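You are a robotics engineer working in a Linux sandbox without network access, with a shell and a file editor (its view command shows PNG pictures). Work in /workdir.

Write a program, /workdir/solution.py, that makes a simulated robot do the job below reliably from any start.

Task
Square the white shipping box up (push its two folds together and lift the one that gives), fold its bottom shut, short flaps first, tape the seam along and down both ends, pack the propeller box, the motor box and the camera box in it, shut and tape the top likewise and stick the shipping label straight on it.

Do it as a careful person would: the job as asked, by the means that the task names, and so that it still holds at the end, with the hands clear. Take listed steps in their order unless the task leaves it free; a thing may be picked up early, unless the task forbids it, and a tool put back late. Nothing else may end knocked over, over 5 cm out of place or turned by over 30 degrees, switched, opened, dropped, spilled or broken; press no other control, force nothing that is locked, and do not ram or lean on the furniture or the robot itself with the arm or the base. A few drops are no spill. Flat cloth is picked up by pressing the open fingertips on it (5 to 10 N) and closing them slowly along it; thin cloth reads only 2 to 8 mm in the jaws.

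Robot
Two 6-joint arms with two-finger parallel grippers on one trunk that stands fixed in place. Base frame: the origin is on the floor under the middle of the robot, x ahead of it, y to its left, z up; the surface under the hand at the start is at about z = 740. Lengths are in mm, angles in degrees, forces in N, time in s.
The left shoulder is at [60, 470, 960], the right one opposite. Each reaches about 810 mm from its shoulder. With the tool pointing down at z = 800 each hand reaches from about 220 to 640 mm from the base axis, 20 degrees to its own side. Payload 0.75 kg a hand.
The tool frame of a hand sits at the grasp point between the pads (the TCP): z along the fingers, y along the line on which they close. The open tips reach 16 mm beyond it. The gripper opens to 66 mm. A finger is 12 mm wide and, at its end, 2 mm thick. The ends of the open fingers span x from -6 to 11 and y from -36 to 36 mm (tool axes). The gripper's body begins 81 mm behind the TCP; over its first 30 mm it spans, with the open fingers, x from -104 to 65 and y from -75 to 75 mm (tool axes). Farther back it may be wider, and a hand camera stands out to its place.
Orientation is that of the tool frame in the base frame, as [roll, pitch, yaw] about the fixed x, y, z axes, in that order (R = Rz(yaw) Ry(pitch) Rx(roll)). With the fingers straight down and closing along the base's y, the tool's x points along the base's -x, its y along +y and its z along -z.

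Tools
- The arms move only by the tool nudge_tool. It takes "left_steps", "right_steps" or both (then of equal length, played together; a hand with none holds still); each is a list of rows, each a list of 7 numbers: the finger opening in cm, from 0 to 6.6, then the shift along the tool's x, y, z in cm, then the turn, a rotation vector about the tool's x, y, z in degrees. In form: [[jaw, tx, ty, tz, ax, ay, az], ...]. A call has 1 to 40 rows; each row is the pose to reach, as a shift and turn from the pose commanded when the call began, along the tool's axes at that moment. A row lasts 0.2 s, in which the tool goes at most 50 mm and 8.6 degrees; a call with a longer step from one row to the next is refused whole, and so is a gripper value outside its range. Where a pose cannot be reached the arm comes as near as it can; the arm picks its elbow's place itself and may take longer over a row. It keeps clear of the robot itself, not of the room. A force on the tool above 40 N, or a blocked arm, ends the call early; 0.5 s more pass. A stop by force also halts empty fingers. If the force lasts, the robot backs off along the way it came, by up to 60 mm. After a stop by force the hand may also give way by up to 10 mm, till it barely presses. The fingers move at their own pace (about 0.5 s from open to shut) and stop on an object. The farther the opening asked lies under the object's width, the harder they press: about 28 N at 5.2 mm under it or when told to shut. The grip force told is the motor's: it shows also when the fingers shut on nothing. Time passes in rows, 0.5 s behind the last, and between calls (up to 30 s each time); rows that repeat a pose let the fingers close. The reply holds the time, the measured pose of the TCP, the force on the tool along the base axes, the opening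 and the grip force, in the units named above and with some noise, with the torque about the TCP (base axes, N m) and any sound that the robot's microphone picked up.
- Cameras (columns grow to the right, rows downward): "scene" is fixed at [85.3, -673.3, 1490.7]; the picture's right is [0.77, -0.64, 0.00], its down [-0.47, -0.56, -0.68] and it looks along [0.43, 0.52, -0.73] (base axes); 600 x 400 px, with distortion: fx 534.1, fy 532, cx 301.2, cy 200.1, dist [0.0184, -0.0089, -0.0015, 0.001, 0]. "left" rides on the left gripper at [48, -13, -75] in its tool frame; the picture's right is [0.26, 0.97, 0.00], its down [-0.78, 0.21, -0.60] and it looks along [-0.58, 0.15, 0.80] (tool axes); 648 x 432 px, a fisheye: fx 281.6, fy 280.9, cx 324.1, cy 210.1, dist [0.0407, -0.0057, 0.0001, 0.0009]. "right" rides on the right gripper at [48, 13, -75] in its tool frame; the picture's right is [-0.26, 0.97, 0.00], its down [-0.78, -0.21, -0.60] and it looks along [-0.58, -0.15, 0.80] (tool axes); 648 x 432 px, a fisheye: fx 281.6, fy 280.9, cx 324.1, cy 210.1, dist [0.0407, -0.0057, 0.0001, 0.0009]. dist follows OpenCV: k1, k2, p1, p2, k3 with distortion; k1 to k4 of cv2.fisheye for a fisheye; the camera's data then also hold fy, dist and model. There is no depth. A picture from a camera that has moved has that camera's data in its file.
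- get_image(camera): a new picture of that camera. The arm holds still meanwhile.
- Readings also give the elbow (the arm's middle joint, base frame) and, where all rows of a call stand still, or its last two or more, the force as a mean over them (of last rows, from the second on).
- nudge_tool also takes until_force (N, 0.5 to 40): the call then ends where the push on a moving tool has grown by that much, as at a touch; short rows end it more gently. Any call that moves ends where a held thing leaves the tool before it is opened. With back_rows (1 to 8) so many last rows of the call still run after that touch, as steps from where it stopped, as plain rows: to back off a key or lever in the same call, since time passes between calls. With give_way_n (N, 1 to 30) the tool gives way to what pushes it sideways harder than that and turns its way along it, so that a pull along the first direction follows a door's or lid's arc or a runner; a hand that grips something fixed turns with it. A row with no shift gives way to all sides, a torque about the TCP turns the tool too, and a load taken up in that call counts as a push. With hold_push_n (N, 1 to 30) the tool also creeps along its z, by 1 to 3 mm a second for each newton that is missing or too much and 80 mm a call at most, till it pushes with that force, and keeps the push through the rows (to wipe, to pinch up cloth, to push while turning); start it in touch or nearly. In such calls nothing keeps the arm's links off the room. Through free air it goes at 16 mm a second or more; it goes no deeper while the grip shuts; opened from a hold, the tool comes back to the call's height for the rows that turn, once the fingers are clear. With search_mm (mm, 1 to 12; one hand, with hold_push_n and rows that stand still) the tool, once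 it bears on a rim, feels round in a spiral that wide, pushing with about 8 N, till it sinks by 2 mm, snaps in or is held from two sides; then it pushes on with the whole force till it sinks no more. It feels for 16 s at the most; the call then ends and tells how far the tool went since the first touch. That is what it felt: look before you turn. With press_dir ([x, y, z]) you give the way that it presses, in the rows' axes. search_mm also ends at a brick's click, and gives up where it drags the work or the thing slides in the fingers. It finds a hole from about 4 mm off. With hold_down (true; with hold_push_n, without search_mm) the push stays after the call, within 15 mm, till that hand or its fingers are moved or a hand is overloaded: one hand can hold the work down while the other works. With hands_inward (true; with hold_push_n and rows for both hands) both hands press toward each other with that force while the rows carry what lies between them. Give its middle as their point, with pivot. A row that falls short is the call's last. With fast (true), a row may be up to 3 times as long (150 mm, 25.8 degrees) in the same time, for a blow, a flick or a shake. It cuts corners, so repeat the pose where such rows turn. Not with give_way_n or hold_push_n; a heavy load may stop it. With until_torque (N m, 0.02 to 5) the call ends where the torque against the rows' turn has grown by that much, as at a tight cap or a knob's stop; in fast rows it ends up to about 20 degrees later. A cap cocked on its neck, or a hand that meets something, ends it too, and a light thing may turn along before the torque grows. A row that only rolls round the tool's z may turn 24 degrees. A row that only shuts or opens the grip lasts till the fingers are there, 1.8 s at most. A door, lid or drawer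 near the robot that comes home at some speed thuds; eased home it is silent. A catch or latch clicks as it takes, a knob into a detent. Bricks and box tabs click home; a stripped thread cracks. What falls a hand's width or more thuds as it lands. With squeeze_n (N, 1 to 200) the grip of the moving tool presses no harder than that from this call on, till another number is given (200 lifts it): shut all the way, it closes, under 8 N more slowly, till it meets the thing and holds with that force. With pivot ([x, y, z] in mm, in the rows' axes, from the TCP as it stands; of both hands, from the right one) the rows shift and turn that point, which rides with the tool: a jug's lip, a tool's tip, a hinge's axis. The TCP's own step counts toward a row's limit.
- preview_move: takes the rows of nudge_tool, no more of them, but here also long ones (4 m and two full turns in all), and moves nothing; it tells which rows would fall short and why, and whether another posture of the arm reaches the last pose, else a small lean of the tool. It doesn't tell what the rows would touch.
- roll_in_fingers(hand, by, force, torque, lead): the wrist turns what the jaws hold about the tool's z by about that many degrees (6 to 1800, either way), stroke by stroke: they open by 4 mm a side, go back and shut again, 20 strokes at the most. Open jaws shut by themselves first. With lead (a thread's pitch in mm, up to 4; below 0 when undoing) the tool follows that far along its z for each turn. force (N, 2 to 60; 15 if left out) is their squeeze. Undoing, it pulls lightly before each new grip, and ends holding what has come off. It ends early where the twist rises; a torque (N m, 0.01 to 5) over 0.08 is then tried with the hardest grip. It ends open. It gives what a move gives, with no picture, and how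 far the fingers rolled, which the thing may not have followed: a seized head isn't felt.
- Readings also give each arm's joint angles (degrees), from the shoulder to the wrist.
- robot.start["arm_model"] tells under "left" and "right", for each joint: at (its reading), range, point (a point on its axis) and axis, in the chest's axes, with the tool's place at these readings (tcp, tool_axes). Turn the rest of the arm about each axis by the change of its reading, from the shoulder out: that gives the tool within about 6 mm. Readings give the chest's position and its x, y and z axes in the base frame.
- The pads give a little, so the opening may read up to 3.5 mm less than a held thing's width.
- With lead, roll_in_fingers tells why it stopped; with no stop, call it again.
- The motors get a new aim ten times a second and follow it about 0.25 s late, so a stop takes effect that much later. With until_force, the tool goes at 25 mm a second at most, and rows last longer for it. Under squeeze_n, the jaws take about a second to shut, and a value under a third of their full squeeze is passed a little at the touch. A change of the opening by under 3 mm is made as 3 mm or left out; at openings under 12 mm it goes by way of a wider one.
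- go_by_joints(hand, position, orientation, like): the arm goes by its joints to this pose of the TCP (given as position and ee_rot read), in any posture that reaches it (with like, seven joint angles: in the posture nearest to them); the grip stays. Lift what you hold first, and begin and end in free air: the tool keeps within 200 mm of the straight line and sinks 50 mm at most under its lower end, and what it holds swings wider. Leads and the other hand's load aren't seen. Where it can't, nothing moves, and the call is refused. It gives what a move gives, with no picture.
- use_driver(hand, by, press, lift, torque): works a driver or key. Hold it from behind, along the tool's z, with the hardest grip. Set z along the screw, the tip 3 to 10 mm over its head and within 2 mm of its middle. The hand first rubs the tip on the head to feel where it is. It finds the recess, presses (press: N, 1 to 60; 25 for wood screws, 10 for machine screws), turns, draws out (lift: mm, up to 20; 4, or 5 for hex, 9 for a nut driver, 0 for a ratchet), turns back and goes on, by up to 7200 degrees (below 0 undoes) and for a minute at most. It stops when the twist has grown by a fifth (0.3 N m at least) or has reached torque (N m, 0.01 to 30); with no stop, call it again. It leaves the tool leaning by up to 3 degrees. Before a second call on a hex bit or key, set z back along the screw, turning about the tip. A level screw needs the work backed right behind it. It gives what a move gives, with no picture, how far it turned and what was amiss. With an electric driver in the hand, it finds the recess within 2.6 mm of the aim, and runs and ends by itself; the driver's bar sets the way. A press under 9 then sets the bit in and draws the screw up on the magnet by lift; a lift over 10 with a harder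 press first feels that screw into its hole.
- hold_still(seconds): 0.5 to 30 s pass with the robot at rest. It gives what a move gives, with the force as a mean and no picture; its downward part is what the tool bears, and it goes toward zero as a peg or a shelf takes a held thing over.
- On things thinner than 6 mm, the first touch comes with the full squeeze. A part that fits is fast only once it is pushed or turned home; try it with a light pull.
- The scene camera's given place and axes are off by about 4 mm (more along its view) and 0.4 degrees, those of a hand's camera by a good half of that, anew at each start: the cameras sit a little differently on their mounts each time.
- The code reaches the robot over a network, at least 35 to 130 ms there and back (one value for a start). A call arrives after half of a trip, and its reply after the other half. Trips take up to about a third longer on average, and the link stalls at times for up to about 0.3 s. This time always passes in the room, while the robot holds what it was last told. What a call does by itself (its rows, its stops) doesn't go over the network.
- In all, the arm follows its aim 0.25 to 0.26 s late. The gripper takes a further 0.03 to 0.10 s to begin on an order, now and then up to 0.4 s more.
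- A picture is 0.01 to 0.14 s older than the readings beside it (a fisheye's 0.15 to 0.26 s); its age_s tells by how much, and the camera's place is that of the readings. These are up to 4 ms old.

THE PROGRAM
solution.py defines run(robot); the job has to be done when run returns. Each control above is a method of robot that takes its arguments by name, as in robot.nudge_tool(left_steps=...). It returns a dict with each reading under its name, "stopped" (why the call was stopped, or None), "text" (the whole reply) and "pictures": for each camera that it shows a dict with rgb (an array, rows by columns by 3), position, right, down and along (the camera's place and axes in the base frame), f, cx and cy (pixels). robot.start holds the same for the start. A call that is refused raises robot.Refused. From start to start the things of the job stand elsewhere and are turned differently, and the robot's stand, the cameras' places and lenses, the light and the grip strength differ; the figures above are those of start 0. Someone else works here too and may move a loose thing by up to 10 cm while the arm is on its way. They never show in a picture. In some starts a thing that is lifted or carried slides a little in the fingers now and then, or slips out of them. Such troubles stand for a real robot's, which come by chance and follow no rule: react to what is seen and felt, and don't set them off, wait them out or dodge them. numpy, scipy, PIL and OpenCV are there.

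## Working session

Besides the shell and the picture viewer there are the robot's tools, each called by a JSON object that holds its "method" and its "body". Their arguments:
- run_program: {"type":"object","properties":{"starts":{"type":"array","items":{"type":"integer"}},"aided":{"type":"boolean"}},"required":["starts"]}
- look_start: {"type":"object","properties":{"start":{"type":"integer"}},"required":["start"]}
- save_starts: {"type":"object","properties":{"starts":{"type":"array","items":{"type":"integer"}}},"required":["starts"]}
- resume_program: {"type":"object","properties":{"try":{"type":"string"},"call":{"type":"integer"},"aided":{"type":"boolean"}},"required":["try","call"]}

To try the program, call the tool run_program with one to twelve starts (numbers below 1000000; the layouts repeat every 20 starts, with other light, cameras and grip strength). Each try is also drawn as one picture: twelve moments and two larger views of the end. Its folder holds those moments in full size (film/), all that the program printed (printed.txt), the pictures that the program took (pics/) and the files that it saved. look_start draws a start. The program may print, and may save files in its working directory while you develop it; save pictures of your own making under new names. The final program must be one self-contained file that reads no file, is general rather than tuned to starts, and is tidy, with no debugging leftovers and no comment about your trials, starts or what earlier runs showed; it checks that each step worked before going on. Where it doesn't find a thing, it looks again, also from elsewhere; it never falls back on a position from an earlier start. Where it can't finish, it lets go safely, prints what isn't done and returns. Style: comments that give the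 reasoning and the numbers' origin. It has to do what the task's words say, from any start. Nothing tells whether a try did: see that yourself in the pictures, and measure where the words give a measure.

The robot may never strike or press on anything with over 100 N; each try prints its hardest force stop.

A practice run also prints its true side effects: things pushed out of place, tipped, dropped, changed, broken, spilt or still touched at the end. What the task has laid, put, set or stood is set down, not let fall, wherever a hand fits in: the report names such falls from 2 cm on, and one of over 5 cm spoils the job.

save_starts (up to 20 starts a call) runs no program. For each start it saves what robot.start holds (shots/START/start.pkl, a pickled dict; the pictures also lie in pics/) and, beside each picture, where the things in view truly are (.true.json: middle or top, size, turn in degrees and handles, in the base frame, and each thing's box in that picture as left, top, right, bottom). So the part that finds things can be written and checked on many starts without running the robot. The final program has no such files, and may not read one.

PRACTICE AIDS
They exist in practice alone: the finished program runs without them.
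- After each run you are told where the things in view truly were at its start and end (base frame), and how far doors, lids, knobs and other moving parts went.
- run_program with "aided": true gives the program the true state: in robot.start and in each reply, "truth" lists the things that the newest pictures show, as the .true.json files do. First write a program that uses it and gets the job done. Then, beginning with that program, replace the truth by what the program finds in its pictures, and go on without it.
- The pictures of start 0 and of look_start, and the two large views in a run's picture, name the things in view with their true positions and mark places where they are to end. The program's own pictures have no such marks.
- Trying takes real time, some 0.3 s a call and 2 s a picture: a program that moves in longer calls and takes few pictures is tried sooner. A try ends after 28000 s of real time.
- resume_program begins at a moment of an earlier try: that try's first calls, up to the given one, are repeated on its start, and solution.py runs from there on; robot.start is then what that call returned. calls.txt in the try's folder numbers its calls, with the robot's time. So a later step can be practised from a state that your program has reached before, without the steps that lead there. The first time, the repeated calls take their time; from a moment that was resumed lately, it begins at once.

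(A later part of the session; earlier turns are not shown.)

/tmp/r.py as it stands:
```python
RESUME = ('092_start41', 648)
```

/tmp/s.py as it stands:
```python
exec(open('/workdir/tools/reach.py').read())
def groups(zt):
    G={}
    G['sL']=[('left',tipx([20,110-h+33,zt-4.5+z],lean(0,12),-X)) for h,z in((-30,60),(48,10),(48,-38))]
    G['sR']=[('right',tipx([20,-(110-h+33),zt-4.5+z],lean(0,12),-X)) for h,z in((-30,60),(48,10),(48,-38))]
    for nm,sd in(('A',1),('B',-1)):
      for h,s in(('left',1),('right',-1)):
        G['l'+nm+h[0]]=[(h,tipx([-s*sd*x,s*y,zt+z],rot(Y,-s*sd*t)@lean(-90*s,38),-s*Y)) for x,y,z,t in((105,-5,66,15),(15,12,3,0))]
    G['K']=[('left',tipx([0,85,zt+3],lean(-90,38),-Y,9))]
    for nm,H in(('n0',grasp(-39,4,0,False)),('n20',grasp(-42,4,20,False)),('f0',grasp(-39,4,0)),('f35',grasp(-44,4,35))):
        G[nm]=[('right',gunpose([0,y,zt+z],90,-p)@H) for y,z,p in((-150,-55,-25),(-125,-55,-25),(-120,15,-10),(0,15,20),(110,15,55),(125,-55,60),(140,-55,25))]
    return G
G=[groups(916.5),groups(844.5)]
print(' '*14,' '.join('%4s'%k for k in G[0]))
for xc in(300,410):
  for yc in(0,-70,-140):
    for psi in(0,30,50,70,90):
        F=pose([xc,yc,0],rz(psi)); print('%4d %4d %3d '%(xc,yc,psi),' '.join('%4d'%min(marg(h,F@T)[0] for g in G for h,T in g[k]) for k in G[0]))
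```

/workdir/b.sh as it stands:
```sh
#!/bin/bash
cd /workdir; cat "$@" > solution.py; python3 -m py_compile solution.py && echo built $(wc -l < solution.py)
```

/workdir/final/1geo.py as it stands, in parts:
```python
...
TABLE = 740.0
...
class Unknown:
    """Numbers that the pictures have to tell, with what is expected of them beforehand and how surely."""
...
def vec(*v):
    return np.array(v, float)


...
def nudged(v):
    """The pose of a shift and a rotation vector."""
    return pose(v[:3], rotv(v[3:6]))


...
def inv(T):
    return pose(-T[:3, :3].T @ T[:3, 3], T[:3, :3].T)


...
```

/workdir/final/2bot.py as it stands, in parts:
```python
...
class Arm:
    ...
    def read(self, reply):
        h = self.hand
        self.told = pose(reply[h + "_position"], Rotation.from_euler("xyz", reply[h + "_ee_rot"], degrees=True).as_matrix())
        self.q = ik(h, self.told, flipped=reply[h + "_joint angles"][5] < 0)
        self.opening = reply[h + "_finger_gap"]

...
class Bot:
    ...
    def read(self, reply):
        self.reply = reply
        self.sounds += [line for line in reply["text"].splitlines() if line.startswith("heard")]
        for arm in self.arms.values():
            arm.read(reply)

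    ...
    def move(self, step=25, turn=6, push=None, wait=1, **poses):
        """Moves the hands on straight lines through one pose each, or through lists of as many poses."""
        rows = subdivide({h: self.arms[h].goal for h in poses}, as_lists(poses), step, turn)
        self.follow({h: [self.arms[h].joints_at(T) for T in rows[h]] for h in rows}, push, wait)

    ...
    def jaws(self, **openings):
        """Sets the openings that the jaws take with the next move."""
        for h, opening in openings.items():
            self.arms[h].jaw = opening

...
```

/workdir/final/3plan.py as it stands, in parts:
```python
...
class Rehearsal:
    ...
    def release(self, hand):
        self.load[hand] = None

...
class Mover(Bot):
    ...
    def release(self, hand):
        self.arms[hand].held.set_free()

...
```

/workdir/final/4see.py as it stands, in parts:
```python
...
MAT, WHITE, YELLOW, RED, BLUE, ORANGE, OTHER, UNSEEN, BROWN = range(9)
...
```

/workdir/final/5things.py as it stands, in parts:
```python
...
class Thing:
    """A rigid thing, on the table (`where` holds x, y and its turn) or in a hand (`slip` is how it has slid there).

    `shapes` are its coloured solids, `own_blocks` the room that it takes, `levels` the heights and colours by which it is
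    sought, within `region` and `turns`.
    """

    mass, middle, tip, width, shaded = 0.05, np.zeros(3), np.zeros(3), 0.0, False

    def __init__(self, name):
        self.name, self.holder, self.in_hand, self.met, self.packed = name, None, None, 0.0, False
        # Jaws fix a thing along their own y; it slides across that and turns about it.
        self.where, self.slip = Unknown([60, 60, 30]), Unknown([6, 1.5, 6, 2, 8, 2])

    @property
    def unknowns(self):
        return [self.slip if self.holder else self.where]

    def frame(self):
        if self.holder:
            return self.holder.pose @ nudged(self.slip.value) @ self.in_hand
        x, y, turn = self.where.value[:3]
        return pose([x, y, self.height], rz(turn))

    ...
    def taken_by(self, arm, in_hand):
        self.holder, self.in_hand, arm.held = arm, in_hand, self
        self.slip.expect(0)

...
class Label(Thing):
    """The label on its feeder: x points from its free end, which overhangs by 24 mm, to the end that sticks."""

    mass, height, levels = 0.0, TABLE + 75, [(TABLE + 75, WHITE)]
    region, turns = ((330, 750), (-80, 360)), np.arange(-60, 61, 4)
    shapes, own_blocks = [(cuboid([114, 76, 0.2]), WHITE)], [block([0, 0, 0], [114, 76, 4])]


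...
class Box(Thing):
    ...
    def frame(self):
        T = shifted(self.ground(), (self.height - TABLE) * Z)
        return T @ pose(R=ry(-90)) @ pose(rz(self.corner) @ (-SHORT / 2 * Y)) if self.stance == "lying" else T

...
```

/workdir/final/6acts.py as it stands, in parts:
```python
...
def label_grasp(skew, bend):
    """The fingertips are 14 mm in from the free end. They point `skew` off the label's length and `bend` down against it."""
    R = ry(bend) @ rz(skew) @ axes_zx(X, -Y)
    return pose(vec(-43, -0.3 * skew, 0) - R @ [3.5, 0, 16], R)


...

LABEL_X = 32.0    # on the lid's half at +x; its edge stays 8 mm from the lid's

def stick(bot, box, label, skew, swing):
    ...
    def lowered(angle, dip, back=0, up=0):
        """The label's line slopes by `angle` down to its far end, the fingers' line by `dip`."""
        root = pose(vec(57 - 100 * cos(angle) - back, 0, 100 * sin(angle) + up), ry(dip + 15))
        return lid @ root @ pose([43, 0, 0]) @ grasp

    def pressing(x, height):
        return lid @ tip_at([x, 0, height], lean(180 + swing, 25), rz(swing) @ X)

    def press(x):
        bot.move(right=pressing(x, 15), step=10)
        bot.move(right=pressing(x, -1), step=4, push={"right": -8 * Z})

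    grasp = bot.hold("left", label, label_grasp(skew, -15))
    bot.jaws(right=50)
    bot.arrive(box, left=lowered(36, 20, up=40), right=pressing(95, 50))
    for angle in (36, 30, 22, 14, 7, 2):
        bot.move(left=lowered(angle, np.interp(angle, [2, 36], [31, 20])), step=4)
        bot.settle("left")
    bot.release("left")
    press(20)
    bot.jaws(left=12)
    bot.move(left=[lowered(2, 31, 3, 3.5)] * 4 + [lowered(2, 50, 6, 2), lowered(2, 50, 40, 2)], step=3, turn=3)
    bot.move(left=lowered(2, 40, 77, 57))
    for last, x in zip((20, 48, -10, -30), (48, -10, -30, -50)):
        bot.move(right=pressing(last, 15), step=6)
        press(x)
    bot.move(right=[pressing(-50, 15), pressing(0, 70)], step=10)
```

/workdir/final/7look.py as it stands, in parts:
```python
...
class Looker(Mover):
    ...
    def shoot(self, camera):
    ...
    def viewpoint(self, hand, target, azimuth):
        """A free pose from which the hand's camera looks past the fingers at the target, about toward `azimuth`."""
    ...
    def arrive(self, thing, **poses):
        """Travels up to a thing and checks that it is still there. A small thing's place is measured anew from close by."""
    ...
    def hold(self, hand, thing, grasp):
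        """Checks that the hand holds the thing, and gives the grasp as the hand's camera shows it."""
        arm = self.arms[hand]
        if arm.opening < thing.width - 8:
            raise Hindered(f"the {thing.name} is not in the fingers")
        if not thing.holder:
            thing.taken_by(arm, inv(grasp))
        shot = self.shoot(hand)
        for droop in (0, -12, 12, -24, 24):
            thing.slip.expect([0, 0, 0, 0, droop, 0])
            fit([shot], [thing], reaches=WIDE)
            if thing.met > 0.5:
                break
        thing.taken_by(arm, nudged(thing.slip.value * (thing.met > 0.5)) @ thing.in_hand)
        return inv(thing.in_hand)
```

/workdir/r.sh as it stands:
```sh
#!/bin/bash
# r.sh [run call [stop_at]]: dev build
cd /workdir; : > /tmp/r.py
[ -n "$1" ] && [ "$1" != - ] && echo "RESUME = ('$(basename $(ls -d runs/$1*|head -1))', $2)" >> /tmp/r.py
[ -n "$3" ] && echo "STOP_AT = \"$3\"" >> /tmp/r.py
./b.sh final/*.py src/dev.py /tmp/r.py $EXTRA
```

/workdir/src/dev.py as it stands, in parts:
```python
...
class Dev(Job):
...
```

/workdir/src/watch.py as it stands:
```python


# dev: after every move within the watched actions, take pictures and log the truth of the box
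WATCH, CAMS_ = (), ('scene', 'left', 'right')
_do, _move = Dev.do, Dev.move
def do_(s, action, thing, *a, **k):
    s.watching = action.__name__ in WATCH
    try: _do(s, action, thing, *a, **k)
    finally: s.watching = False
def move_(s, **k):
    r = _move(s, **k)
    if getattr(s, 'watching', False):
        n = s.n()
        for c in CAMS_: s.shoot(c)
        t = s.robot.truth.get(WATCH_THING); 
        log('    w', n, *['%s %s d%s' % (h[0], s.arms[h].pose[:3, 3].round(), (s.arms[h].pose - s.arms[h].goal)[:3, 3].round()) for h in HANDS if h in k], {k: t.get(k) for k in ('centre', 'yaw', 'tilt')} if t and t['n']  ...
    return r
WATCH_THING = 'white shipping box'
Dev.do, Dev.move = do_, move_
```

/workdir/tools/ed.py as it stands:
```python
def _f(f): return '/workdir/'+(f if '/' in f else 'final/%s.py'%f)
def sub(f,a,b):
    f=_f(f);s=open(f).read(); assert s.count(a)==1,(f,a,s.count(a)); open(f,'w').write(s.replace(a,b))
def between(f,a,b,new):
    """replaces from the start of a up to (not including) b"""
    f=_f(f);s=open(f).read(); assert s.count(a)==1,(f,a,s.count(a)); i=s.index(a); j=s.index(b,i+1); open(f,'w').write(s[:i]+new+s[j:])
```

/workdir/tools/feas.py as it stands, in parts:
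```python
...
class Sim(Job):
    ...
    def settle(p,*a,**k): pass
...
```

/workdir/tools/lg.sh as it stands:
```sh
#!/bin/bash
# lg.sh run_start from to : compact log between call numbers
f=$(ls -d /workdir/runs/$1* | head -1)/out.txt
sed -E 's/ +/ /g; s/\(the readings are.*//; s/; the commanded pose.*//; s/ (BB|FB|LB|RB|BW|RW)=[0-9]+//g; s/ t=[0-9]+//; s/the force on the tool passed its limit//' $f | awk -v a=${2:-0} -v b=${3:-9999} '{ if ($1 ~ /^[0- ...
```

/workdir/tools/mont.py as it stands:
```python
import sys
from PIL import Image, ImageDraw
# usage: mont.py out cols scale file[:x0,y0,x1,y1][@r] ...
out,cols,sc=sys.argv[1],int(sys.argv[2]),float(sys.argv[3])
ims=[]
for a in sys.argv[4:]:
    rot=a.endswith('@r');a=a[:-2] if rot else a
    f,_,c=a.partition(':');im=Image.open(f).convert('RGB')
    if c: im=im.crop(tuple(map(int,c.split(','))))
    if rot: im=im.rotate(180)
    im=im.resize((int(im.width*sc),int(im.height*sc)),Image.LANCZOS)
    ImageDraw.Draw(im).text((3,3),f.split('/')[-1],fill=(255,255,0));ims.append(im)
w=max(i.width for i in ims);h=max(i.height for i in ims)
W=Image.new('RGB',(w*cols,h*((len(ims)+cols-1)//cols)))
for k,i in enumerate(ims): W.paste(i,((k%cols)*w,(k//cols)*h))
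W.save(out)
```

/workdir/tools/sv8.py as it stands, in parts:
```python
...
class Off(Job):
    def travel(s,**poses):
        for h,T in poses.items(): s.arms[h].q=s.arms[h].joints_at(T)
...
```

```bash
cd /workdir; tools/lg.sh 096 670 900 | head -50;  ls runs/096*/pics/*.png | sed 's/.*\///' | tr '\n' ' '
```

```text
 672 look on bottom [335.1 -14.9 69.7 91.6] fl [90. 90. 90. 91.] met 0.74 | off [-6.5 2.5 -0.8] yaw 160.0 tilt 90 BT=90 FT=90 LT=90 LW=88 RT=90
 672 peel label room 23 ()
 685 hold label [507. 105.5 920. ] -6.5 met 0.10 | off [-10. 0.5 -1. ] yaw -96.0 tilt 32 moved [-0. 0. -0.] [0. 0. 0.]
 685 stick shippi room 9 (-30,)
 686 hold label [507.1 105.4 920.1] -6.5 met 0.09 | off [-10.9 0.4 -0.9] yaw -96.0 tilt 32 moved [-0. 0. -0.] [0. 0. 0.]
 w 693 l [313. 40. 912.] d[-2. 1. 0.] {'centre': [365.0, 10.0, 882.0], 'yaw': -110.0, 'tilt': 34}
 w 700 l [310. 43. 903.] d[-0. 2. -1.] {'centre': [363.0, 13.0, 873.0], 'yaw': -109.0, 'tilt': 33}
 w 703 l [303. 43. 890.] d[-2. 0. -1.] {'centre': [359.0, 12.0, 867.0], 'yaw': -110.0, 'tilt': 24}
 w 706 l [301. 46. 878.] d[ 1. 1. -1.] {'centre': [359.0, 15.0, 860.0], 'yaw': -109.0, 'tilt': 15}
 w 710 l [300. 45. 870.] d[ 1. -1. 2.] {'centre': [358.0, 13.0, 856.0], 'yaw': -109.0, 'tilt': 5}
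 w 713 l [300. 44. 865.] d[ 2. -1. 6.] {'centre': [358.0, 13.0, 854.0], 'yaw': -109.0, 'tilt': 1}
 w 720 r [367. 5. 880.] d[ 0. -0. 1.] {'centre': [358.0, 13.0, 853.0], 'yaw': -109.0, 'tilt': 1}
 w 722 r [367. 4. 863.] d[-0. -2. -1.] {'centre': [358.0, 13.0, 853.0], 'yaw': -109.0, 'tilt': 0}
 w 724 l [297. 49. 859.] d[ 2. 2. -4.] {'centre': [355.0, 16.0, 849.0], 'yaw': -110.0, 'tilt': 0}
 F [5.0, -6.2, -1.0] 10.8
 w 726 l [297. 49. 859.] d[ 1. 3. -4.] {'centre': [355.0, 16.0, 848.0], 'yaw': -110.0, 'tilt': 0}
 F [4.4, -8.8, -2.0] 11.0
 w 728 l [297. 49. 859.] d[ 1. 2. -4.] {'centre': [355.0, 16.0, 848.0], 'yaw': -110.0, 'tilt': 0}
 F [1.0, 0.4, -0.6] 11.6
 w 730 l [297. 49. 859.] d[ 1. 2. -3.] {'centre': [355.0, 16.0, 848.0], 'yaw': -110.0, 'tilt': 0}
 F [0.7, 1.6, -0.9] 11.8
 w 732 l [298. 48. 859.] d[ 2. 2. -4.] {'centre': [355.0, 16.0, 848.0], 'yaw': -110.0, 'tilt': 0}
 F [-0.7, 0.2, -2.4] 11.0
 w 734 l [298. 49. 860.] d[ 2. 2. -4.] {'centre': [355.0, 16.0, 848.0], 'yaw': -110.0, 'tilt': 0}
 F [0.5, -0.4, -0.6] 11.0
 w 736 l [298. 49. 860.] d[ 2. 2. -4.] {'centre': [355.0, 16.0, 848.0], 'yaw': -110.0, 'tilt': 0}
 F [1.2, 0.2, -2.0] 11.0
 w 738 l [298. 48. 860.] d[ 2. 2. -5.] {'centre': [355.0, 16.0, 848.0], 'yaw': -110.0, 'tilt': 0}
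 F [0.8, -0.6, -1.1] 11.0
 w 740 l [291. 50. 861.] d[ 1. 1. -4.] {'centre': [355.0, 16.0, 845.0], 'yaw': -110.0, 'tilt': 0}
 F [5.8, -9.0, -1.0] 11.0
 w 742 l [287. 52. 861.] d[ 2. 2. -4.] {'centre': [355.0, 16.0, 845.0], 'yaw': -110.0, 'tilt': 0}
 F [6.8, -8.5, -2.1] 11.0
 w 744 l [281. 54. 861.] d[ 2. 2. -4.] {'centre': [355.0, 16.0, 845.0], 'yaw': -110.0, 'tilt': 0}
 F [6.4, -8.8, -1.1] 11.0
 w 746 l [276. 56. 861.] d[ 2. 2. -4.] {'centre': [355.0, 16.0, 845.0], 'yaw': -110.0, 'tilt': 0}
 F [6.6, -8.1, -1.0] 11.0
 w 748 l [271. 58. 861.] d[ 2. 2. -4.] {'centre': [355.0, 16.0, 845.0], 'yaw': -110.0, 'tilt': 0}
 F [6.4, -8.0, -0.8] 11.0
 w 750 l [266. 60. 861.] d[ 2. 2. -4.] {'centre': [355.0, 16.0, 845.0], 'yaw': -110.0, 'tilt': 0}
 F [5.6, -8.9, 0.0] 11.0
 w 752 l [226. 74. 906.] d[ -1. 2. -12.] {'centre': [355.0, 16.0, 845.0], 'yaw': -110.0, 'tilt': 0}
END 753 cpu=11
707_right.png 711_left.png 712_right.png 713_scene.png 729_scene.png 730_left.png 731_right.png 735_left.png 736_scene.png 744_left.png 745_left.png 749_left.png 750_right.png 751_scene.png 753_left.png 760_left.png 763_left.png 766_left.png 770_left.png 773_left.png 780_left.png 782_left.png 784_left.png 786_left.png 788_left.png 790_left.png 792_left.png 794_left.png 796_left.png 798_left.png 800_left.png 802_left.png 804_left.png 806_left.png 808_left.png 810_left.png 812_left.png 
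```

```bash
cd /workdir; cat > /tmp/y.py <<'E'
WATCH=('stick',); WATCH_THING='shipping label'; CAMS_=('left',)
_mv = Dev.move
def mv(s, **k):
    if s.arms['left'].jaw == 12 and 'right' in k: raise SystemExit
    return _mv(s, **k)
Dev.move = mv
_h0 = Dev.hold
def h0(s, hand, thing, grasp):
    if thing is s.label:
        thing.taken_by(s.arms[hand], nudged(vec(-8.3,-0.7,0.8,-6.5,-8.1,-1)) @ inv(grasp)); return inv(thing.in_hand)
    return _h0(s, hand, thing, grasp)
Dev.hold = h0
E
cp final/6acts.py /tmp/6acts_new.py
python3 - <<'E'
exec(open('/workdir/tools/ed.py').read())
sub('6acts','''    bot.move(left=[lowered(2, 31, 3, 3.5)] * 4 + [lowered(2, 50, 6, 2), lowered(2, 50, 40, 2)], step=3, turn=3)
    bot.move(left=lowered(2, 40, 77, 57))
''','''    bot.move(left=[lowered(2, 31, 3, 3.5)] * 4 + ([lowered(2, 50, 6, 2), lowered(2, 50, 40, 2)] if NEW and isinstance(bot, Bot) else [lowered(2, 31, 52, 4.5)]), step=3, turn=3)
    bot.move(left=lowered(2, 31, 77, 57))
''')
E
echo "NEW=True" > /tmp/z.py
EXTRA="src/watch.py /tmp/y.py /tmp/z.py" ./r.sh 092_start41 648
```

```text
built 2421
```

{"method": "resume_program", "body": {"try": "092_start41", "call": 648, "aided": true}}

```text
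start 41: the program ran to its end; ended at 1249 s after 76 calls; force stops 0; side effects: parcel label is still touched; picture: runs/097_start41/film.png
truly, at the start (base frame, mm): white shipping box middle [346.0, -149.0, 742.0], turned -60.0 degrees; propeller box middle [339.0, 127.0, 755.0], turned -83.0 degrees; white shipping box inside top [307.0, -171.0, 818.0], turned -60.0 degrees; motor box middle [257.0, 23.0, 760.0], turned 11.0 degrees; camera box middle [233.0, 169.0, 757.0], turned -111.0 degrees; shipping label middle [504.0, 105.0, 815.0], turned -96.0 degrees; white shipping box back wall middle [420.0, -280.0, 751.0], turned to 178.0 degrees (shut 90.0, open 0.0); white shipping box back top flap middle [497.0, -236.0, 751.0], turned to 0.0 degrees (shut 90.0, open 0.0); white shipping box back bottom flap middle [343.0, -324.0, 751.0], turned to 0.0 degrees (shut 90.0, open 0.0); label feeder middle [530.0, 102.0, 777.0], turned -96.0 degrees; white shipping box left top flap middle [403.0, -77.0, 748.0], turned to 0.0 degrees (shut 90.0, open 0.0); blue tape gun middle [388.0, -489.0, 769.0], turned 13.0 degrees; white shipping box left wall middle [329.0, -119.0, 748.0], turned to 2.0 degrees (shut 90.0, open 0.0); white shipping box front top flap middle [424.0, -106.0, 742.0], turned to 0.0 degrees (shut 90.0, open 0.0); white shipping box front bottom flap middle [269.0, -193.0, 742.0], turned to 0.0 degrees (shut 90.0, open 0.0); leaflet middle [733.0, -315.0, 873.0], turned -90.0 degrees
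truly, at the end (base frame, mm): white shipping box middle [364.0, -162.0, 793.0], turned 154.0 degrees; shipping label middle [401.0, -75.0, 846.0], turned -122.0 degrees; white shipping box back top flap middle [411.0, -57.0, 843.0], turned to 90.2 degrees (shut 90.0, open 0.0); white shipping box left top flap middle [462.0, -126.0, 839.0], turned to 89.9 degrees (shut 90.0, open 0.0); white shipping box front top flap middle [381.0, -128.0, 843.0], turned to 90.1 degrees (shut 90.0, open 0.0); white shipping box back wall middle [428.0, -23.0, 792.0], turned to 91.5 degrees (shut 90.0, open 0.0); white shipping box right top flap middle [330.0, -59.0, 839.0], turned to 89.9 degrees (shut 90.0, open 0.0); white shipping box left wall middle [496.0, -142.0, 792.0], turned to 88.5 degrees (shut 90.0, open 0.0); white shipping box right wall middle [296.0, -43.0, 792.0], turned to 88.5 degrees (shut 90.0, open 0.0); label feeder middle [530.0, 102.0, 777.0], turned -96.0 degrees; leaflet middle [733.0, -315.0, 873.0], turned -90.0 degrees
truly, parts that move: white shipping box back wall turns from 90 (shut) to 0 (open) degrees: 178 at the start, 91.5 to 178 on the way, 91.5 at the end; white shipping box back top flap turns from 90 (shut) to 0 (open) degrees: 0 at the start, 0 to 90.3 on the way, 90.2 at the end; white shipping box back bottom flap turns from 90 (shut) to 0 (open) degrees: 0 at the start, 0 to 90 on the way, 90 at the end; white shipping box left top flap turns from 90 (shut) to 0 (open) degrees: 0 at the start, 0 to 90 on the way, 89.9 at the end; white shipping box left wall turns from 90 (shut) to 0 (open) degrees: 2 at the start, 2 to 88.5 on the way, 88.5 at the end; white shipping box front top flap turns from 90 (shut) to 0 (open) degrees: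 0 at the start, 0 to 90.2 on the way, 90.1 at the end; white shipping box front bottom flap turns from 90 (shut) to 0 (open) degrees: 0 at the start, 0 to 90 on the way, 90 at the end; white shipping box right top flap turns from 90 (shut) to 0 (open) degrees: 90 at the start, 89.8 to 90 on the way, 89.9 at the end
```

```bash
cd /workdir; tools/lg.sh 097 670 900 | head -50
```

```text
 670 look on bottom [388.9 -90.6 63.8 91.4] fl [90. 90. 91. 91.] met 0.77 | off [-7.3 1.8 0.2] yaw 154.0 tilt 90 BT=90 FT=90 LT=90 LW=88 RT=90
 670 peel label room 41 ()
 680 stick shippi room 27 (-30,)
 w 687 l [367. -38. 912.] d[-1. 1. 0.] {'centre': [412.0, -81.0, 889.0], 'yaw': -123.0, 'tilt': 29}
 w 694 l [363. -36. 905.] d[-0. 0. 1.] {'centre': [407.0, -79.0, 880.0], 'yaw': -122.0, 'tilt': 31}
 w 701 l [356. -34. 891.] d[-1. 0. -2.] {'centre': [403.0, -77.0, 869.0], 'yaw': -123.0, 'tilt': 26}
 w 708 l [354. -33. 881.] d[-0. -0. 1.] {'centre': [402.0, -76.0, 864.0], 'yaw': -122.0, 'tilt': 20}
 w 712 l [353. -32. 870.] d[ 0. -1. 2.] {'centre': [402.0, -77.0, 859.0], 'yaw': -122.0, 'tilt': 13}
 w 715 l [352. -32. 861.] d[-0. -1. 1.] {'centre': [401.0, -76.0, 854.0], 'yaw': -122.0, 'tilt': 4}
 w 717 r [422. -73. 880.] d[-0. 0. 1.] {'centre': [402.0, -76.0, 854.0], 'yaw': -122.0, 'tilt': 4}
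 w 719 r [422. -75. 863.] d[-1. -1. -0.] {'centre': [402.0, -76.0, 853.0], 'yaw': -122.0, 'tilt': 3}
 w 721 l [319. -16. 865.] d[-0. -0. -2.] {'centre': [401.0, -75.0, 846.0], 'yaw': -122.0, 'tilt': 0}
 w 723 l [282. 3. 916.] d[-0. 0. -2.] {'centre': [401.0, -75.0, 846.0], 'yaw': -122.0, 'tilt': 0}
END 724 cpu=3
```

```bash
cd /workdir; sed -i 's/nudged(vec(-8.3,-0.7,0.8,-6.5,-8.1,-1)) @ inv(grasp)/inv(grasp @ nudged(vec(-8.3,-0.7,0.8,-6.5,-8.1,-1)))/' /tmp/y.py; EXTRA="src/watch.py /tmp/y.py /tmp/z.py" ./r.sh 092_start41 648
```

```text
built 2421
```

{"method": "resume_program", "body": {"try": "092_start41", "call": 648, "aided": true}}

```text
start 41: the program ran to its end; ended at 1241 s after 70 calls; force stops 0; side effects: parcel label is still touched; parcel back top is still touched; parcel front top is still touched; picture: runs/098_start41/film.png
truly, at the start (base frame, mm): white shipping box middle [346.0, -149.0, 742.0], turned -60.0 degrees; propeller box middle [339.0, 127.0, 755.0], turned -83.0 degrees; white shipping box inside top [307.0, -171.0, 818.0], turned -60.0 degrees; motor box middle [257.0, 23.0, 760.0], turned 11.0 degrees; camera box middle [233.0, 169.0, 757.0], turned -111.0 degrees; shipping label middle [504.0, 105.0, 815.0], turned -96.0 degrees; white shipping box back wall middle [420.0, -280.0, 751.0], turned to 178.0 degrees (shut 90.0, open 0.0); white shipping box back top flap middle [497.0, -236.0, 751.0], turned to 0.0 degrees (shut 90.0, open 0.0); white shipping box back bottom flap middle [343.0, -324.0, 751.0], turned to 0.0 degrees (shut 90.0, open 0.0); label feeder middle [530.0, 102.0, 777.0], turned -96.0 degrees; white shipping box left top flap middle [403.0, -77.0, 748.0], turned to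 0.0 degrees (shut 90.0, open 0.0); blue tape gun middle [388.0, -489.0, 769.0], turned 13.0 degrees; white shipping box left wall middle [329.0, -119.0, 748.0], turned to 2.0 degrees (shut 90.0, open 0.0); white shipping box front top flap middle [424.0, -106.0, 742.0], turned to 0.0 degrees (shut 90.0, open 0.0); white shipping box front bottom flap middle [269.0, -193.0, 742.0], turned to 0.0 degrees (shut 90.0, open 0.0); leaflet middle [733.0, -315.0, 873.0], turned -90.0 degrees
truly, at the end (base frame, mm): white shipping box middle [318.0, -130.0, 797.0], turned 154.0 degrees; shipping label middle [377.0, -20.0, 852.0], turned -109.0 degrees; white shipping box left top flap middle [418.0, -95.0, 841.0], turned to 89.9 degrees (shut 90.0, open 0.0); white shipping box right top flap middle [287.0, -28.0, 847.0], turned to 89.9 degrees (shut 90.0, open 0.0); white shipping box back top flap middle [368.0, -26.0, 848.0], turned to 90.2 degrees (shut 90.0, open 0.0); white shipping box left wall middle [451.0, -110.0, 792.0], turned to 88.5 degrees (shut 90.0, open 0.0); white shipping box back wall middle [383.0, 9.0, 798.0], turned to 91.5 degrees (shut 90.0, open 0.0); white shipping box front top flap middle [337.0, -97.0, 848.0], turned to 90.1 degrees (shut 90.0, open 0.0); white shipping box right wall middle [250.0, -11.0, 802.0], turned to 88.5 degrees (shut 90.0, open 0.0); white shipping box back bottom flap middle [364.0, -24.0, 747.0], turned to 89.9 degrees (shut 90.0, open 0.0); label feeder middle [530.0, 102.0, 777.0], turned -96.0 degrees; leaflet middle [733.0, -315.0, 873.0], turned -90.0 degrees
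truly, parts that move: white shipping box back wall turns from 90 (shut) to 0 (open) degrees: 178 at the start, 91.5 to 178 on the way, 91.5 at the end; white shipping box back top flap turns from 90 (shut) to 0 (open) degrees: 0 at the start, 0 to 90.3 on the way, 90.2 at the end; white shipping box back bottom flap turns from 90 (shut) to 0 (open) degrees: 0 at the start, 0 to 89.9 on the way, 89.9 at the end; white shipping box left top flap turns from 90 (shut) to 0 (open) degrees: 0 at the start, 0 to 90 on the way, 89.9 at the end; white shipping box left wall turns from 90 (shut) to 0 (open) degrees: 2 at the start, 2 to 88.5 on the way, 88.5 at the end; white shipping box front top flap turns from 90 (shut) to 0 (open) degrees: 0 at the start, 0 to 90.2 on the way, 90.1 at the end; white shipping box front bottom flap turns from 90 (shut) to 0 (open) degrees: 0 at the start, 0 to 90 on the way, 90 at the end; white shipping box right top flap turns from 90 (shut) to 0 (open) degrees: 90 at the start, 89.9 to 90 on the way, 89.9 at the end
```

```bash
cd /workdir; tools/lg.sh 098 670 900 | tail -7
```

```text
 w 707 l [367. -22. 866.] d[ 1. -1. 8.] {'centre': [424.0, -55.0, 857.0], 'yaw': -109.0, 'tilt': 2}
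 w 711 r [424. -75. 879.] d[ 0. -0. -0.] {'centre': [423.0, -59.0, 859.0], 'yaw': -109.0, 'tilt': 0}
 w 713 r [423. -76. 862.] d[-1. -1. -1.] {'centre': [423.0, -59.0, 859.0], 'yaw': -109.0, 'tilt': 0}
 call 715 STOP ['left hand out of reach, approached as far as the arm can: row 8 (row 8: joint 6 at its end (1 is at the shoulder); short']
 w 715 l [365. -17. 859.] d[ 33. -13. -4.] {'centre': [420.0, -49.0, 849.0], 'yaw': -110.0, 'tilt': 0}
 w 717 l [319. 11. 866.] d[ 21. -2. -50.] {'centre': [377.0, -20.0, 852.0], 'yaw': -109.0, 'tilt': 3}
END 718 cpu=4
```

```bash
cd /workdir; python3 - <<'E'
exec(open('/workdir/tools/ed.py').read())
s=open('/workdir/final/6acts.py').read()
a=s.index('    press(20)\n'); 
s=s[:a]+'''    press(20)
    bot.jaws(left=12)
    bot.move(left=[lowered(2, 31, 3, 3.5)] * 4)
    press(-12, 20)
    bot.move(left=lowered(2, 31, 52, 4.5), step=3)
    bot.move(left=lowered(2, 31, 77, 57))
    for last, x in zip((-12, -32, -50, 48), (-32, -50, 48, 4)):
        press(x, last)
    bot.move(right=[pressing(4, 15), pressing(0, 70)], step=10)
'''
s=s.replace('''    def press(x):
        bot.move(right=pressing(x, 15), step=10)
''','''    def press(x, last=None):
        if last is not None:
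            bot.move(right=pressing(last, 15), step=6)
        bot.move(right=pressing(x, 15), step=10)
''')
open('/workdir/final/6acts.py','w').write(s)
E
sed -i "s/if s.arms\['left'\].jaw == 12 and 'right' in k: raise SystemExit/if s.arms['left'].jaw == 12 and 'right' in k and s.arms['left'].goal[2, 3] > 890: raise SystemExit/; s/CAMS_=('left',)/CAMS_=('left','right')/" /tmp/y.py
EXTRA="src/watch.py /tmp/y.py" ./r.sh 092_start41 648
```

```text
built 2423
```

{"method": "resume_program", "body": {"try": "092_start41", "call": 648, "aided": true}}

```text
start 41: the program ran to its end; ended at 1254 s after 96 calls; force stops 0; side effects: parcel label is still touched; parcel back top is still touched; parcel front top is still touched; picture: runs/099_start41/film.png
truly, at the start (base frame, mm): white shipping box middle [346.0, -149.0, 742.0], turned -60.0 degrees; propeller box middle [339.0, 127.0, 755.0], turned -83.0 degrees; white shipping box inside top [307.0, -171.0, 818.0], turned -60.0 degrees; motor box middle [257.0, 23.0, 760.0], turned 11.0 degrees; camera box middle [233.0, 169.0, 757.0], turned -111.0 degrees; shipping label middle [504.0, 105.0, 815.0], turned -96.0 degrees; white shipping box back wall middle [420.0, -280.0, 751.0], turned to 178.0 degrees (shut 90.0, open 0.0); white shipping box back top flap middle [497.0, -236.0, 751.0], turned to 0.0 degrees (shut 90.0, open 0.0); white shipping box back bottom flap middle [343.0, -324.0, 751.0], turned to 0.0 degrees (shut 90.0, open 0.0); label feeder middle [530.0, 102.0, 777.0], turned -96.0 degrees; white shipping box left top flap middle [403.0, -77.0, 748.0], turned to 0.0 degrees (shut 90.0, open 0.0); blue tape gun middle [388.0, -489.0, 769.0], turned 13.0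 degrees; white shipping box left wall middle [329.0, -119.0, 748.0], turned to 2.0 degrees (shut 90.0, open 0.0); white shipping box front top flap middle [424.0, -106.0, 742.0], turned to 0.0 degrees (shut 90.0, open 0.0); white shipping box front bottom flap middle [269.0, -193.0, 742.0], turned to 0.0 degrees (shut 90.0, open 0.0); leaflet middle [733.0, -315.0, 873.0], turned -90.0 degrees
truly, at the end (base frame, mm): white shipping box middle [297.0, -114.0, 806.0], turned 156.0 degrees; shipping label middle [356.0, -1.0, 861.0], turned -106.0 degrees; white shipping box left top flap middle [398.0, -76.0, 843.0], turned to 89.9 degrees (shut 90.0, open 0.0); white shipping box right top flap middle [266.0, -15.0, 862.0], turned to 89.9 degrees (shut 90.0, open 0.0); white shipping box back top flap middle [346.0, -9.0, 857.0], turned to 90.2 degrees (shut 90.0, open 0.0); white shipping box front top flap middle [318.0, -82.0, 856.0], turned to 90.1 degrees (shut 90.0, open 0.0); white shipping box back wall middle [356.0, 28.0, 807.0], turned to 91.6 degrees (shut 90.0, open 0.0); white shipping box left wall middle [427.0, -88.0, 792.0], turned to 88.4 degrees (shut 90.0, open 0.0); white shipping box right wall middle [225.0, 3.0, 821.0], turned to 88.4 degrees (shut 90.0, open 0.0); white shipping box back bottom flap middle [334.0, -4.0, 756.0], turned to 89.9 degrees (shut 90.0, open 0.0); label feeder middle [530.0, 102.0, 777.0], turned -96.0 degrees; leaflet middle [733.0, -315.0, 873.0], turned -90.0 degrees; green clip-in battery middle [330.0, 447.0, 754.0], turned -90.0 degrees
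truly, parts that move: white shipping box back wall turns from 90 (shut) to 0 (open) degrees: 178 at the start, 91.5 to 178 on the way, 91.6 at the end; white shipping box back top flap turns from 90 (shut) to 0 (open) degrees: 0 at the start, 0 to 90.3 on the way, 90.2 at the end; white shipping box back bottom flap turns from 90 (shut) to 0 (open) degrees: 0 at the start, 0 to 90 on the way, 89.9 at the end; white shipping box left top flap turns from 90 (shut) to 0 (open) degrees: 0 at the start, 0 to 90 on the way, 89.9 at the end; white shipping box left wall turns from 90 (shut) to 0 (open) degrees: 2 at the start, 2 to 88.5 on the way, 88.4 at the end; white shipping box front top flap turns from 90 (shut) to 0 (open) degrees: 0 at the start, 0 to 90.2 on the way, 90.1 at the end; white shipping box front bottom flap turns from 90 (shut) to 0 (open) degrees: 0 at the start, 0 to 90 on the way, 90 at the end; white shipping box right top flap turns from 90 (shut) to 0 (open) degrees: 90 at the start, 89.8 to 90 on the way, 89.9 at the end
```

```bash
cd /workdir; tools/lg.sh 099 670 900 | tail -14;  ls runs/099*/pics/*.png | sed 's/.*\///' | tail -20| tr '\n' ' '
```

```text
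 w 693 l [377. -26. 904.] d[1. 1. 1.] {'centre': [430.0, -54.0, 875.0], 'yaw': -108.0, 'tilt': 31}
 w 701 l [371. -23. 892.] d[-0. 1. 1.] {'centre': [426.0, -52.0, 869.0], 'yaw': -108.0, 'tilt': 23}
 w 706 l [368. -23. 880.] d[ 0. -0. 2.] {'centre': [423.0, -53.0, 863.0], 'yaw': -109.0, 'tilt': 15}
 w 710 l [367. -22. 870.] d[ 1. -0. 3.] {'centre': [423.0, -52.0, 859.0], 'yaw': -108.0, 'tilt': 5}
 w 715 l [368. -23. 869.] d[ 3. -2. 11.] {'centre': [425.0, -54.0, 858.0], 'yaw': -109.0, 'tilt': 3}
 w 721 r [423. -73. 879.] d[-0. 1. -0.] {'centre': [422.0, -52.0, 852.0], 'yaw': -108.0, 'tilt': 0}
 w 724 r [423. -75. 862.] d[-0. -1. -1.] {'centre': [422.0, -52.0, 852.0], 'yaw': -108.0, 'tilt': 0}
 w 727 l [363. -17. 858.] d[-0. 2. -3.] {'centre': [418.0, -47.0, 849.0], 'yaw': -108.0, 'tilt': 0}
 w 730 r [424. -75. 879.] d[ 0. -0. -0.] {'centre': [418.0, -47.0, 849.0], 'yaw': -108.0, 'tilt': 0}
 w 733 r [395. -60. 879.] d[ 0. 0. -1.] {'centre': [418.0, -47.0, 849.0], 'yaw': -108.0, 'tilt': 0}
 w 736 r [394. -60. 862.] d[-1. -0. -1.] {'centre': [418.0, -46.0, 849.0], 'yaw': -108.0, 'tilt': 0}
 w 739 l [326. 8. 858.] d[ 7. 6. -4.] {'centre': [383.0, -21.0, 848.0], 'yaw': -107.0, 'tilt': 0}
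 w 742 l [300. 27. 880.] d[ 4. 13. -36.] {'centre': [356.0, -1.0, 861.0], 'yaw': -106.0, 'tilt': 8}
END 744 cpu=5
770_left.png 771_right.png 775_left.png 776_right.png 781_left.png 782_right.png 784_left.png 785_right.png 787_left.png 788_right.png 790_left.png 791_right.png 793_left.png 794_right.png 796_left.png 797_right.png 799_left.png 800_right.png 802_left.png 803_right.png 
```

```bash
cd /workdir/runs/099*/pics; python3 ../../../tools/mont.py /workdir/v/m.png 4 1.4 781_left.png:240,20,490,280 790_left.png:240,20,490,280 799_left.png:240,20,490,280 802_left.png:240,20,490,280  782_right.png:250,60,500,320 791_right.png:250,60,500,320 794_right.png:250,60,500,320 797_right.png:250,60,500,320
```

```text
(no output)
```

View /workdir/v/m.png

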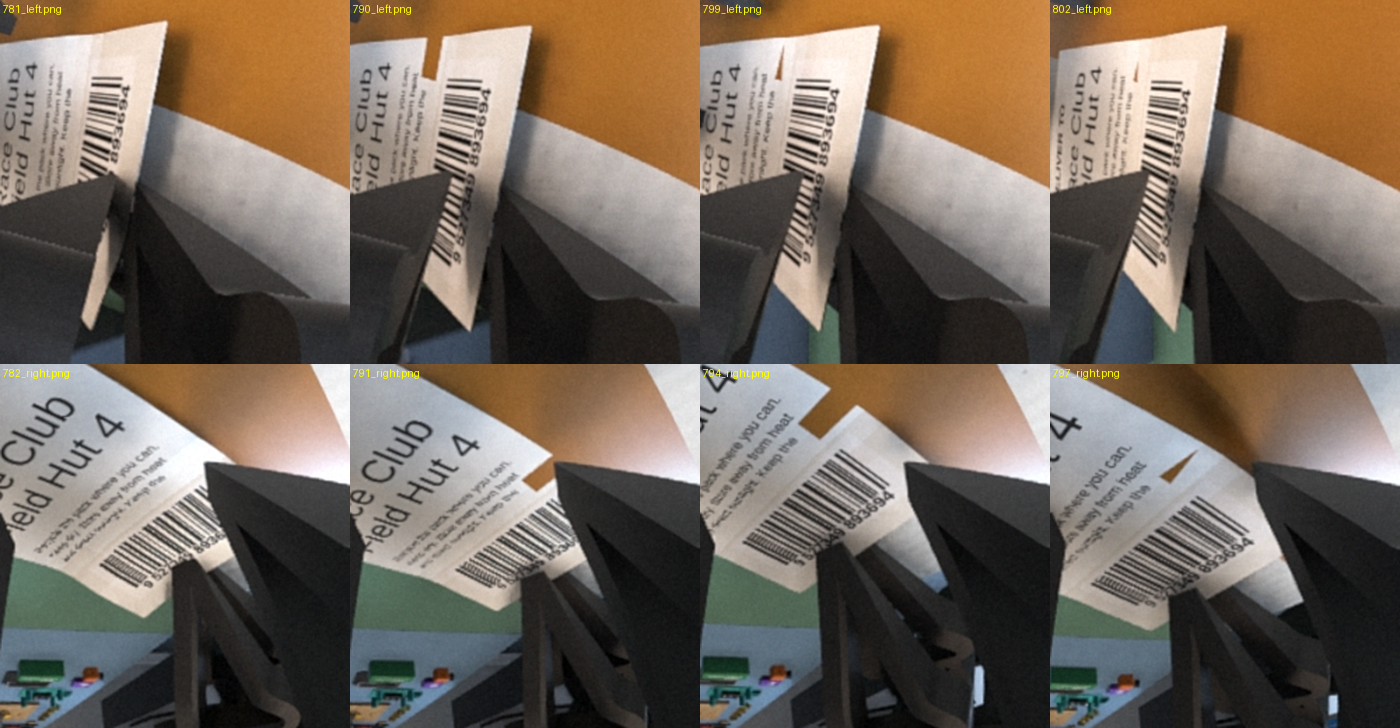

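```bash
cd /workdir; sed -i 's/vec(-8.3,-0.7,0.8,-6.5,-8.1,-1)/vec(0,0,0,-6.5,0,0)/' /tmp/y.py; EXTRA="src/watch.py /tmp/y.py" ./r.sh 092_start41 648
```

```text
built 2423
```

{"method": "resume_program", "body": {"try": "092_start41", "call": 648, "aided": true}}

```text
start 41: the program ran to its end; ended at 1256 s after 97 calls; force stops 0; side effects: parcel label is still touched; parcel back top is still touched; parcel front top is still touched; picture: runs/100_start41/film.png
truly, at the start (base frame, mm): white shipping box middle [346.0, -149.0, 742.0], turned -60.0 degrees; propeller box middle [339.0, 127.0, 755.0], turned -83.0 degrees; white shipping box inside top [307.0, -171.0, 818.0], turned -60.0 degrees; motor box middle [257.0, 23.0, 760.0], turned 11.0 degrees; camera box middle [233.0, 169.0, 757.0], turned -111.0 degrees; shipping label middle [504.0, 105.0, 815.0], turned -96.0 degrees; white shipping box back wall middle [420.0, -280.0, 751.0], turned to 178.0 degrees (shut 90.0, open 0.0); white shipping box back top flap middle [497.0, -236.0, 751.0], turned to 0.0 degrees (shut 90.0, open 0.0); white shipping box back bottom flap middle [343.0, -324.0, 751.0], turned to 0.0 degrees (shut 90.0, open 0.0); label feeder middle [530.0, 102.0, 777.0], turned -96.0 degrees; white shipping box left top flap middle [403.0, -77.0, 748.0], turned to 0.0 degrees (shut 90.0, open 0.0); blue tape gun middle [388.0, -489.0, 769.0], turned 13.0 degrees; white shipping box left wall middle [329.0, -119.0, 748.0], turned to 2.0 degrees (shut 90.0, open 0.0); white shipping box front top flap middle [424.0, -106.0, 742.0], turned to 0.0 degrees (shut 90.0, open 0.0); white shipping box front bottom flap middle [269.0, -193.0, 742.0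], turned to 0.0 degrees (shut 90.0, open 0.0); leaflet middle [733.0, -315.0, 873.0], turned -90.0 degrees
truly, at the end (base frame, mm): white shipping box middle [302.0, -115.0, 805.0], turned 159.0 degrees; shipping label middle [347.0, -13.0, 861.0], turned -110.0 degrees; white shipping box left top flap middle [401.0, -71.0, 843.0], turned to 89.9 degrees (shut 90.0, open 0.0); white shipping box right top flap middle [265.0, -18.0, 862.0], turned to 89.9 degrees (shut 90.0, open 0.0); white shipping box back top flap middle [346.0, -8.0, 856.0], turned to 90.2 degrees (shut 90.0, open 0.0); white shipping box front top flap middle [322.0, -82.0, 856.0], turned to 90.1 degrees (shut 90.0, open 0.0); white shipping box back wall middle [353.0, 30.0, 806.0], turned to 91.6 degrees (shut 90.0, open 0.0); white shipping box right wall middle [224.0, -4.0, 820.0], turned to 88.4 degrees (shut 90.0, open 0.0); white shipping box left wall middle [432.0, -82.0, 792.0], turned to 88.4 degrees (shut 90.0, open 0.0); white shipping box back bottom flap middle [334.0, -3.0, 756.0], turned to 89.9 degrees (shut 90.0, open 0.0); label feeder middle [530.0, 102.0, 777.0], turned -96.0 degrees; leaflet middle [733.0, -315.0, 873.0], turned -90.0 degrees; green clip-in battery middle [330.0, 447.0, 754.0], turned -90.0 degrees
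truly, parts that move: white shipping box back wall turns from 90 (shut) to 0 (open) degrees: 178 at the start, 91.5 to 178 on the way, 91.6 at the end; white shipping box back top flap turns from 90 (shut) to 0 (open) degrees: 0 at the start, 0 to 90.3 on the way, 90.2 at the end; white shipping box back bottom flap turns from 90 (shut) to 0 (open) degrees: 0 at the start, 0 to 90 on the way, 89.9 at the end; white shipping box left top flap turns from 90 (shut) to 0 (open) degrees: 0 at the start, 0 to 90 on the way, 89.9 at the end; white shipping box left wall turns from 90 (shut) to 0 (open) degrees: 2 at the start, 2 to 88.5 on the way, 88.4 at the end; white shipping box front top flap turns from 90 (shut) to 0 (open) degrees: 0 at the start, 0 to 90.2 on the way, 90.1 at the end; white shipping box front bottom flap turns from 90 (shut) to 0 (open) degrees: 0 at the start, 0 to 90 on the way, 90 at the end; white shipping box right top flap turns from 90 (shut) to 0 (open) degrees: 90 at the start, 89.8 to 90 on the way, 89.9 at the end
```

```bash
cd /workdir; tools/lg.sh 100 670 900 | tail -11
```

```text
 w 708 l [360. -27. 869.] d[ 1. -0. 1.] {'centre': [413.0, -63.0, 856.0], 'yaw': -115.0, 'tilt': 1}
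 w 714 l [360. -28. 869.] d[ 2. -1. 10.] {'centre': [413.0, -64.0, 856.0], 'yaw': -115.0, 'tilt': 1}
 w 722 r [423. -73. 879.] d[ 0. 1. -1.] {'centre': [412.0, -65.0, 851.0], 'yaw': -115.0, 'tilt': 0}
 w 725 r [421. -75. 862.] d[-1. -1. -1.] {'centre': [412.0, -64.0, 851.0], 'yaw': -115.0, 'tilt': 0}
 w 728 l [356. -23. 858.] d[ 0. 3. -4.] {'centre': [408.0, -59.0, 849.0], 'yaw': -115.0, 'tilt': 0}
 w 731 r [423. -75. 879.] d[ 0. -1. -0.] {'centre': [408.0, -58.0, 849.0], 'yaw': -115.0, 'tilt': 0}
 w 734 r [394. -60. 879.] d[ 0. -0. -1.] {'centre': [408.0, -58.0, 849.0], 'yaw': -115.0, 'tilt': 0}
 w 737 r [393. -61. 862.] d[-1. -1. -1.] {'centre': [408.0, -57.0, 849.0], 'yaw': -115.0, 'tilt': 0}
 w 740 l [321. 3. 858.] d[ 9. 7. -5.] {'centre': [375.0, -31.0, 849.0], 'yaw': -113.0, 'tilt': 0}
 w 743 l [293. 18. 879.] d[ 4. 11. -37.] {'centre': [347.0, -13.0, 861.0], 'yaw': -110.0, 'tilt': 7}
END 745 cpu=4
```

```bash
cd /workdir; python3 - <<'E'
exec(open('/workdir/tools/ed.py').read())
s=open('/workdir/final/6acts.py').read()
a=s.index('    def press(x, last=None)'); 
s=s[:a]+'''    def press(x):
        bot.move(right=pressing(x, 15), step=10)
        bot.move(right=pressing(x, -1), step=4, push={"right": -8 * Z})

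    grasp = bot.hold("left", label, label_grasp(skew, -15))
    bot.jaws(right=50)
    bot.arrive(box, left=lowered(36, 20, up=40), right=pressing(95, 50))
    # The glue leaves the lower finger only if that finger's tip gets down to the lid, which takes a dip of 30 degrees.
    for angle in (36, 30, 22, 14, 7, 2):
        bot.move(left=lowered(angle, np.interp(angle, [2, 22], [41, 24])), step=4)
        bot.settle("left")
    bot.release("left")
    press(20)
    bot.jaws(left=12)
    bot.move(left=[lowered(2, 41, 3, 2)] * 4 + [lowered(2, 41, 45, 2)], step=3)
    bot.move(left=lowered(2, 35, 77, 57))
    for last, x in zip((20, 48, -10, -30), (48, -10, -30, -50)):
        bot.move(right=pressing(last, 15), step=6)
        press(x)
    bot.move(right=[pressing(-50, 15), pressing(0, 70)], step=10)
'''
s=s.replace("LABEL_X = 32.0    # on the lid's half at +x; its edge stays 8 mm from the lid's","LABEL_X = 30.0    # on the lid's half at +x; its edge stays 10 mm from the lid's")
open('/workdir/final/6acts.py','w').write(s)
sub('7look','''        shot = self.shoot(hand)
        for droop''','''        # The label shows only its edge to the camera of the hand that holds it.
        if thing is self.label:
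            hand = "right"
            self.travel(right=self.viewpoint(hand, thing.frame()[:3, 3], 105))
        shot = self.shoot(hand)
        for droop''')
sub('5things','''    mass, middle, tip, width, shaded = 0.05, np.zeros(3), np.zeros(3), 0.0, False
''','''    mass, middle, tip, width, shaded = 0.05, np.zeros(3), np.zeros(3), 0.0, False
    play = [6, 1.5, 6, 2, 8, 2]    # jaws fix a thing along their own y; it slides across that and turns about it
''')
sub('5things','''        # Jaws fix a thing along their own y; it slides across that and turns about it.
        self.where, self.slip = Unknown([60, 60, 30]), Unknown([6, 1.5, 6, 2, 8, 2])''','''        self.where, self.slip = Unknown([60, 60, 30]), Unknown(self.play)''')
sub('5things','''    mass, height, levels = 0.0, TABLE + 75, [(TABLE + 75, WHITE)]
''','''    mass, height, levels, play = 0.0, TABLE + 75, [(TABLE + 75, WHITE)], [4, 0.1, 4, 0.1, 4, 0.1]
''')
E
cat > /tmp/y.py <<'E'
WATCH=('stick',); WATCH_THING='shipping label'; CAMS_=('left',); VERB=True
E
EXTRA="src/watch.py /tmp/y.py" ./r.sh 092_start41 648 "put the tape gun back"
```

```text
built 2415
```

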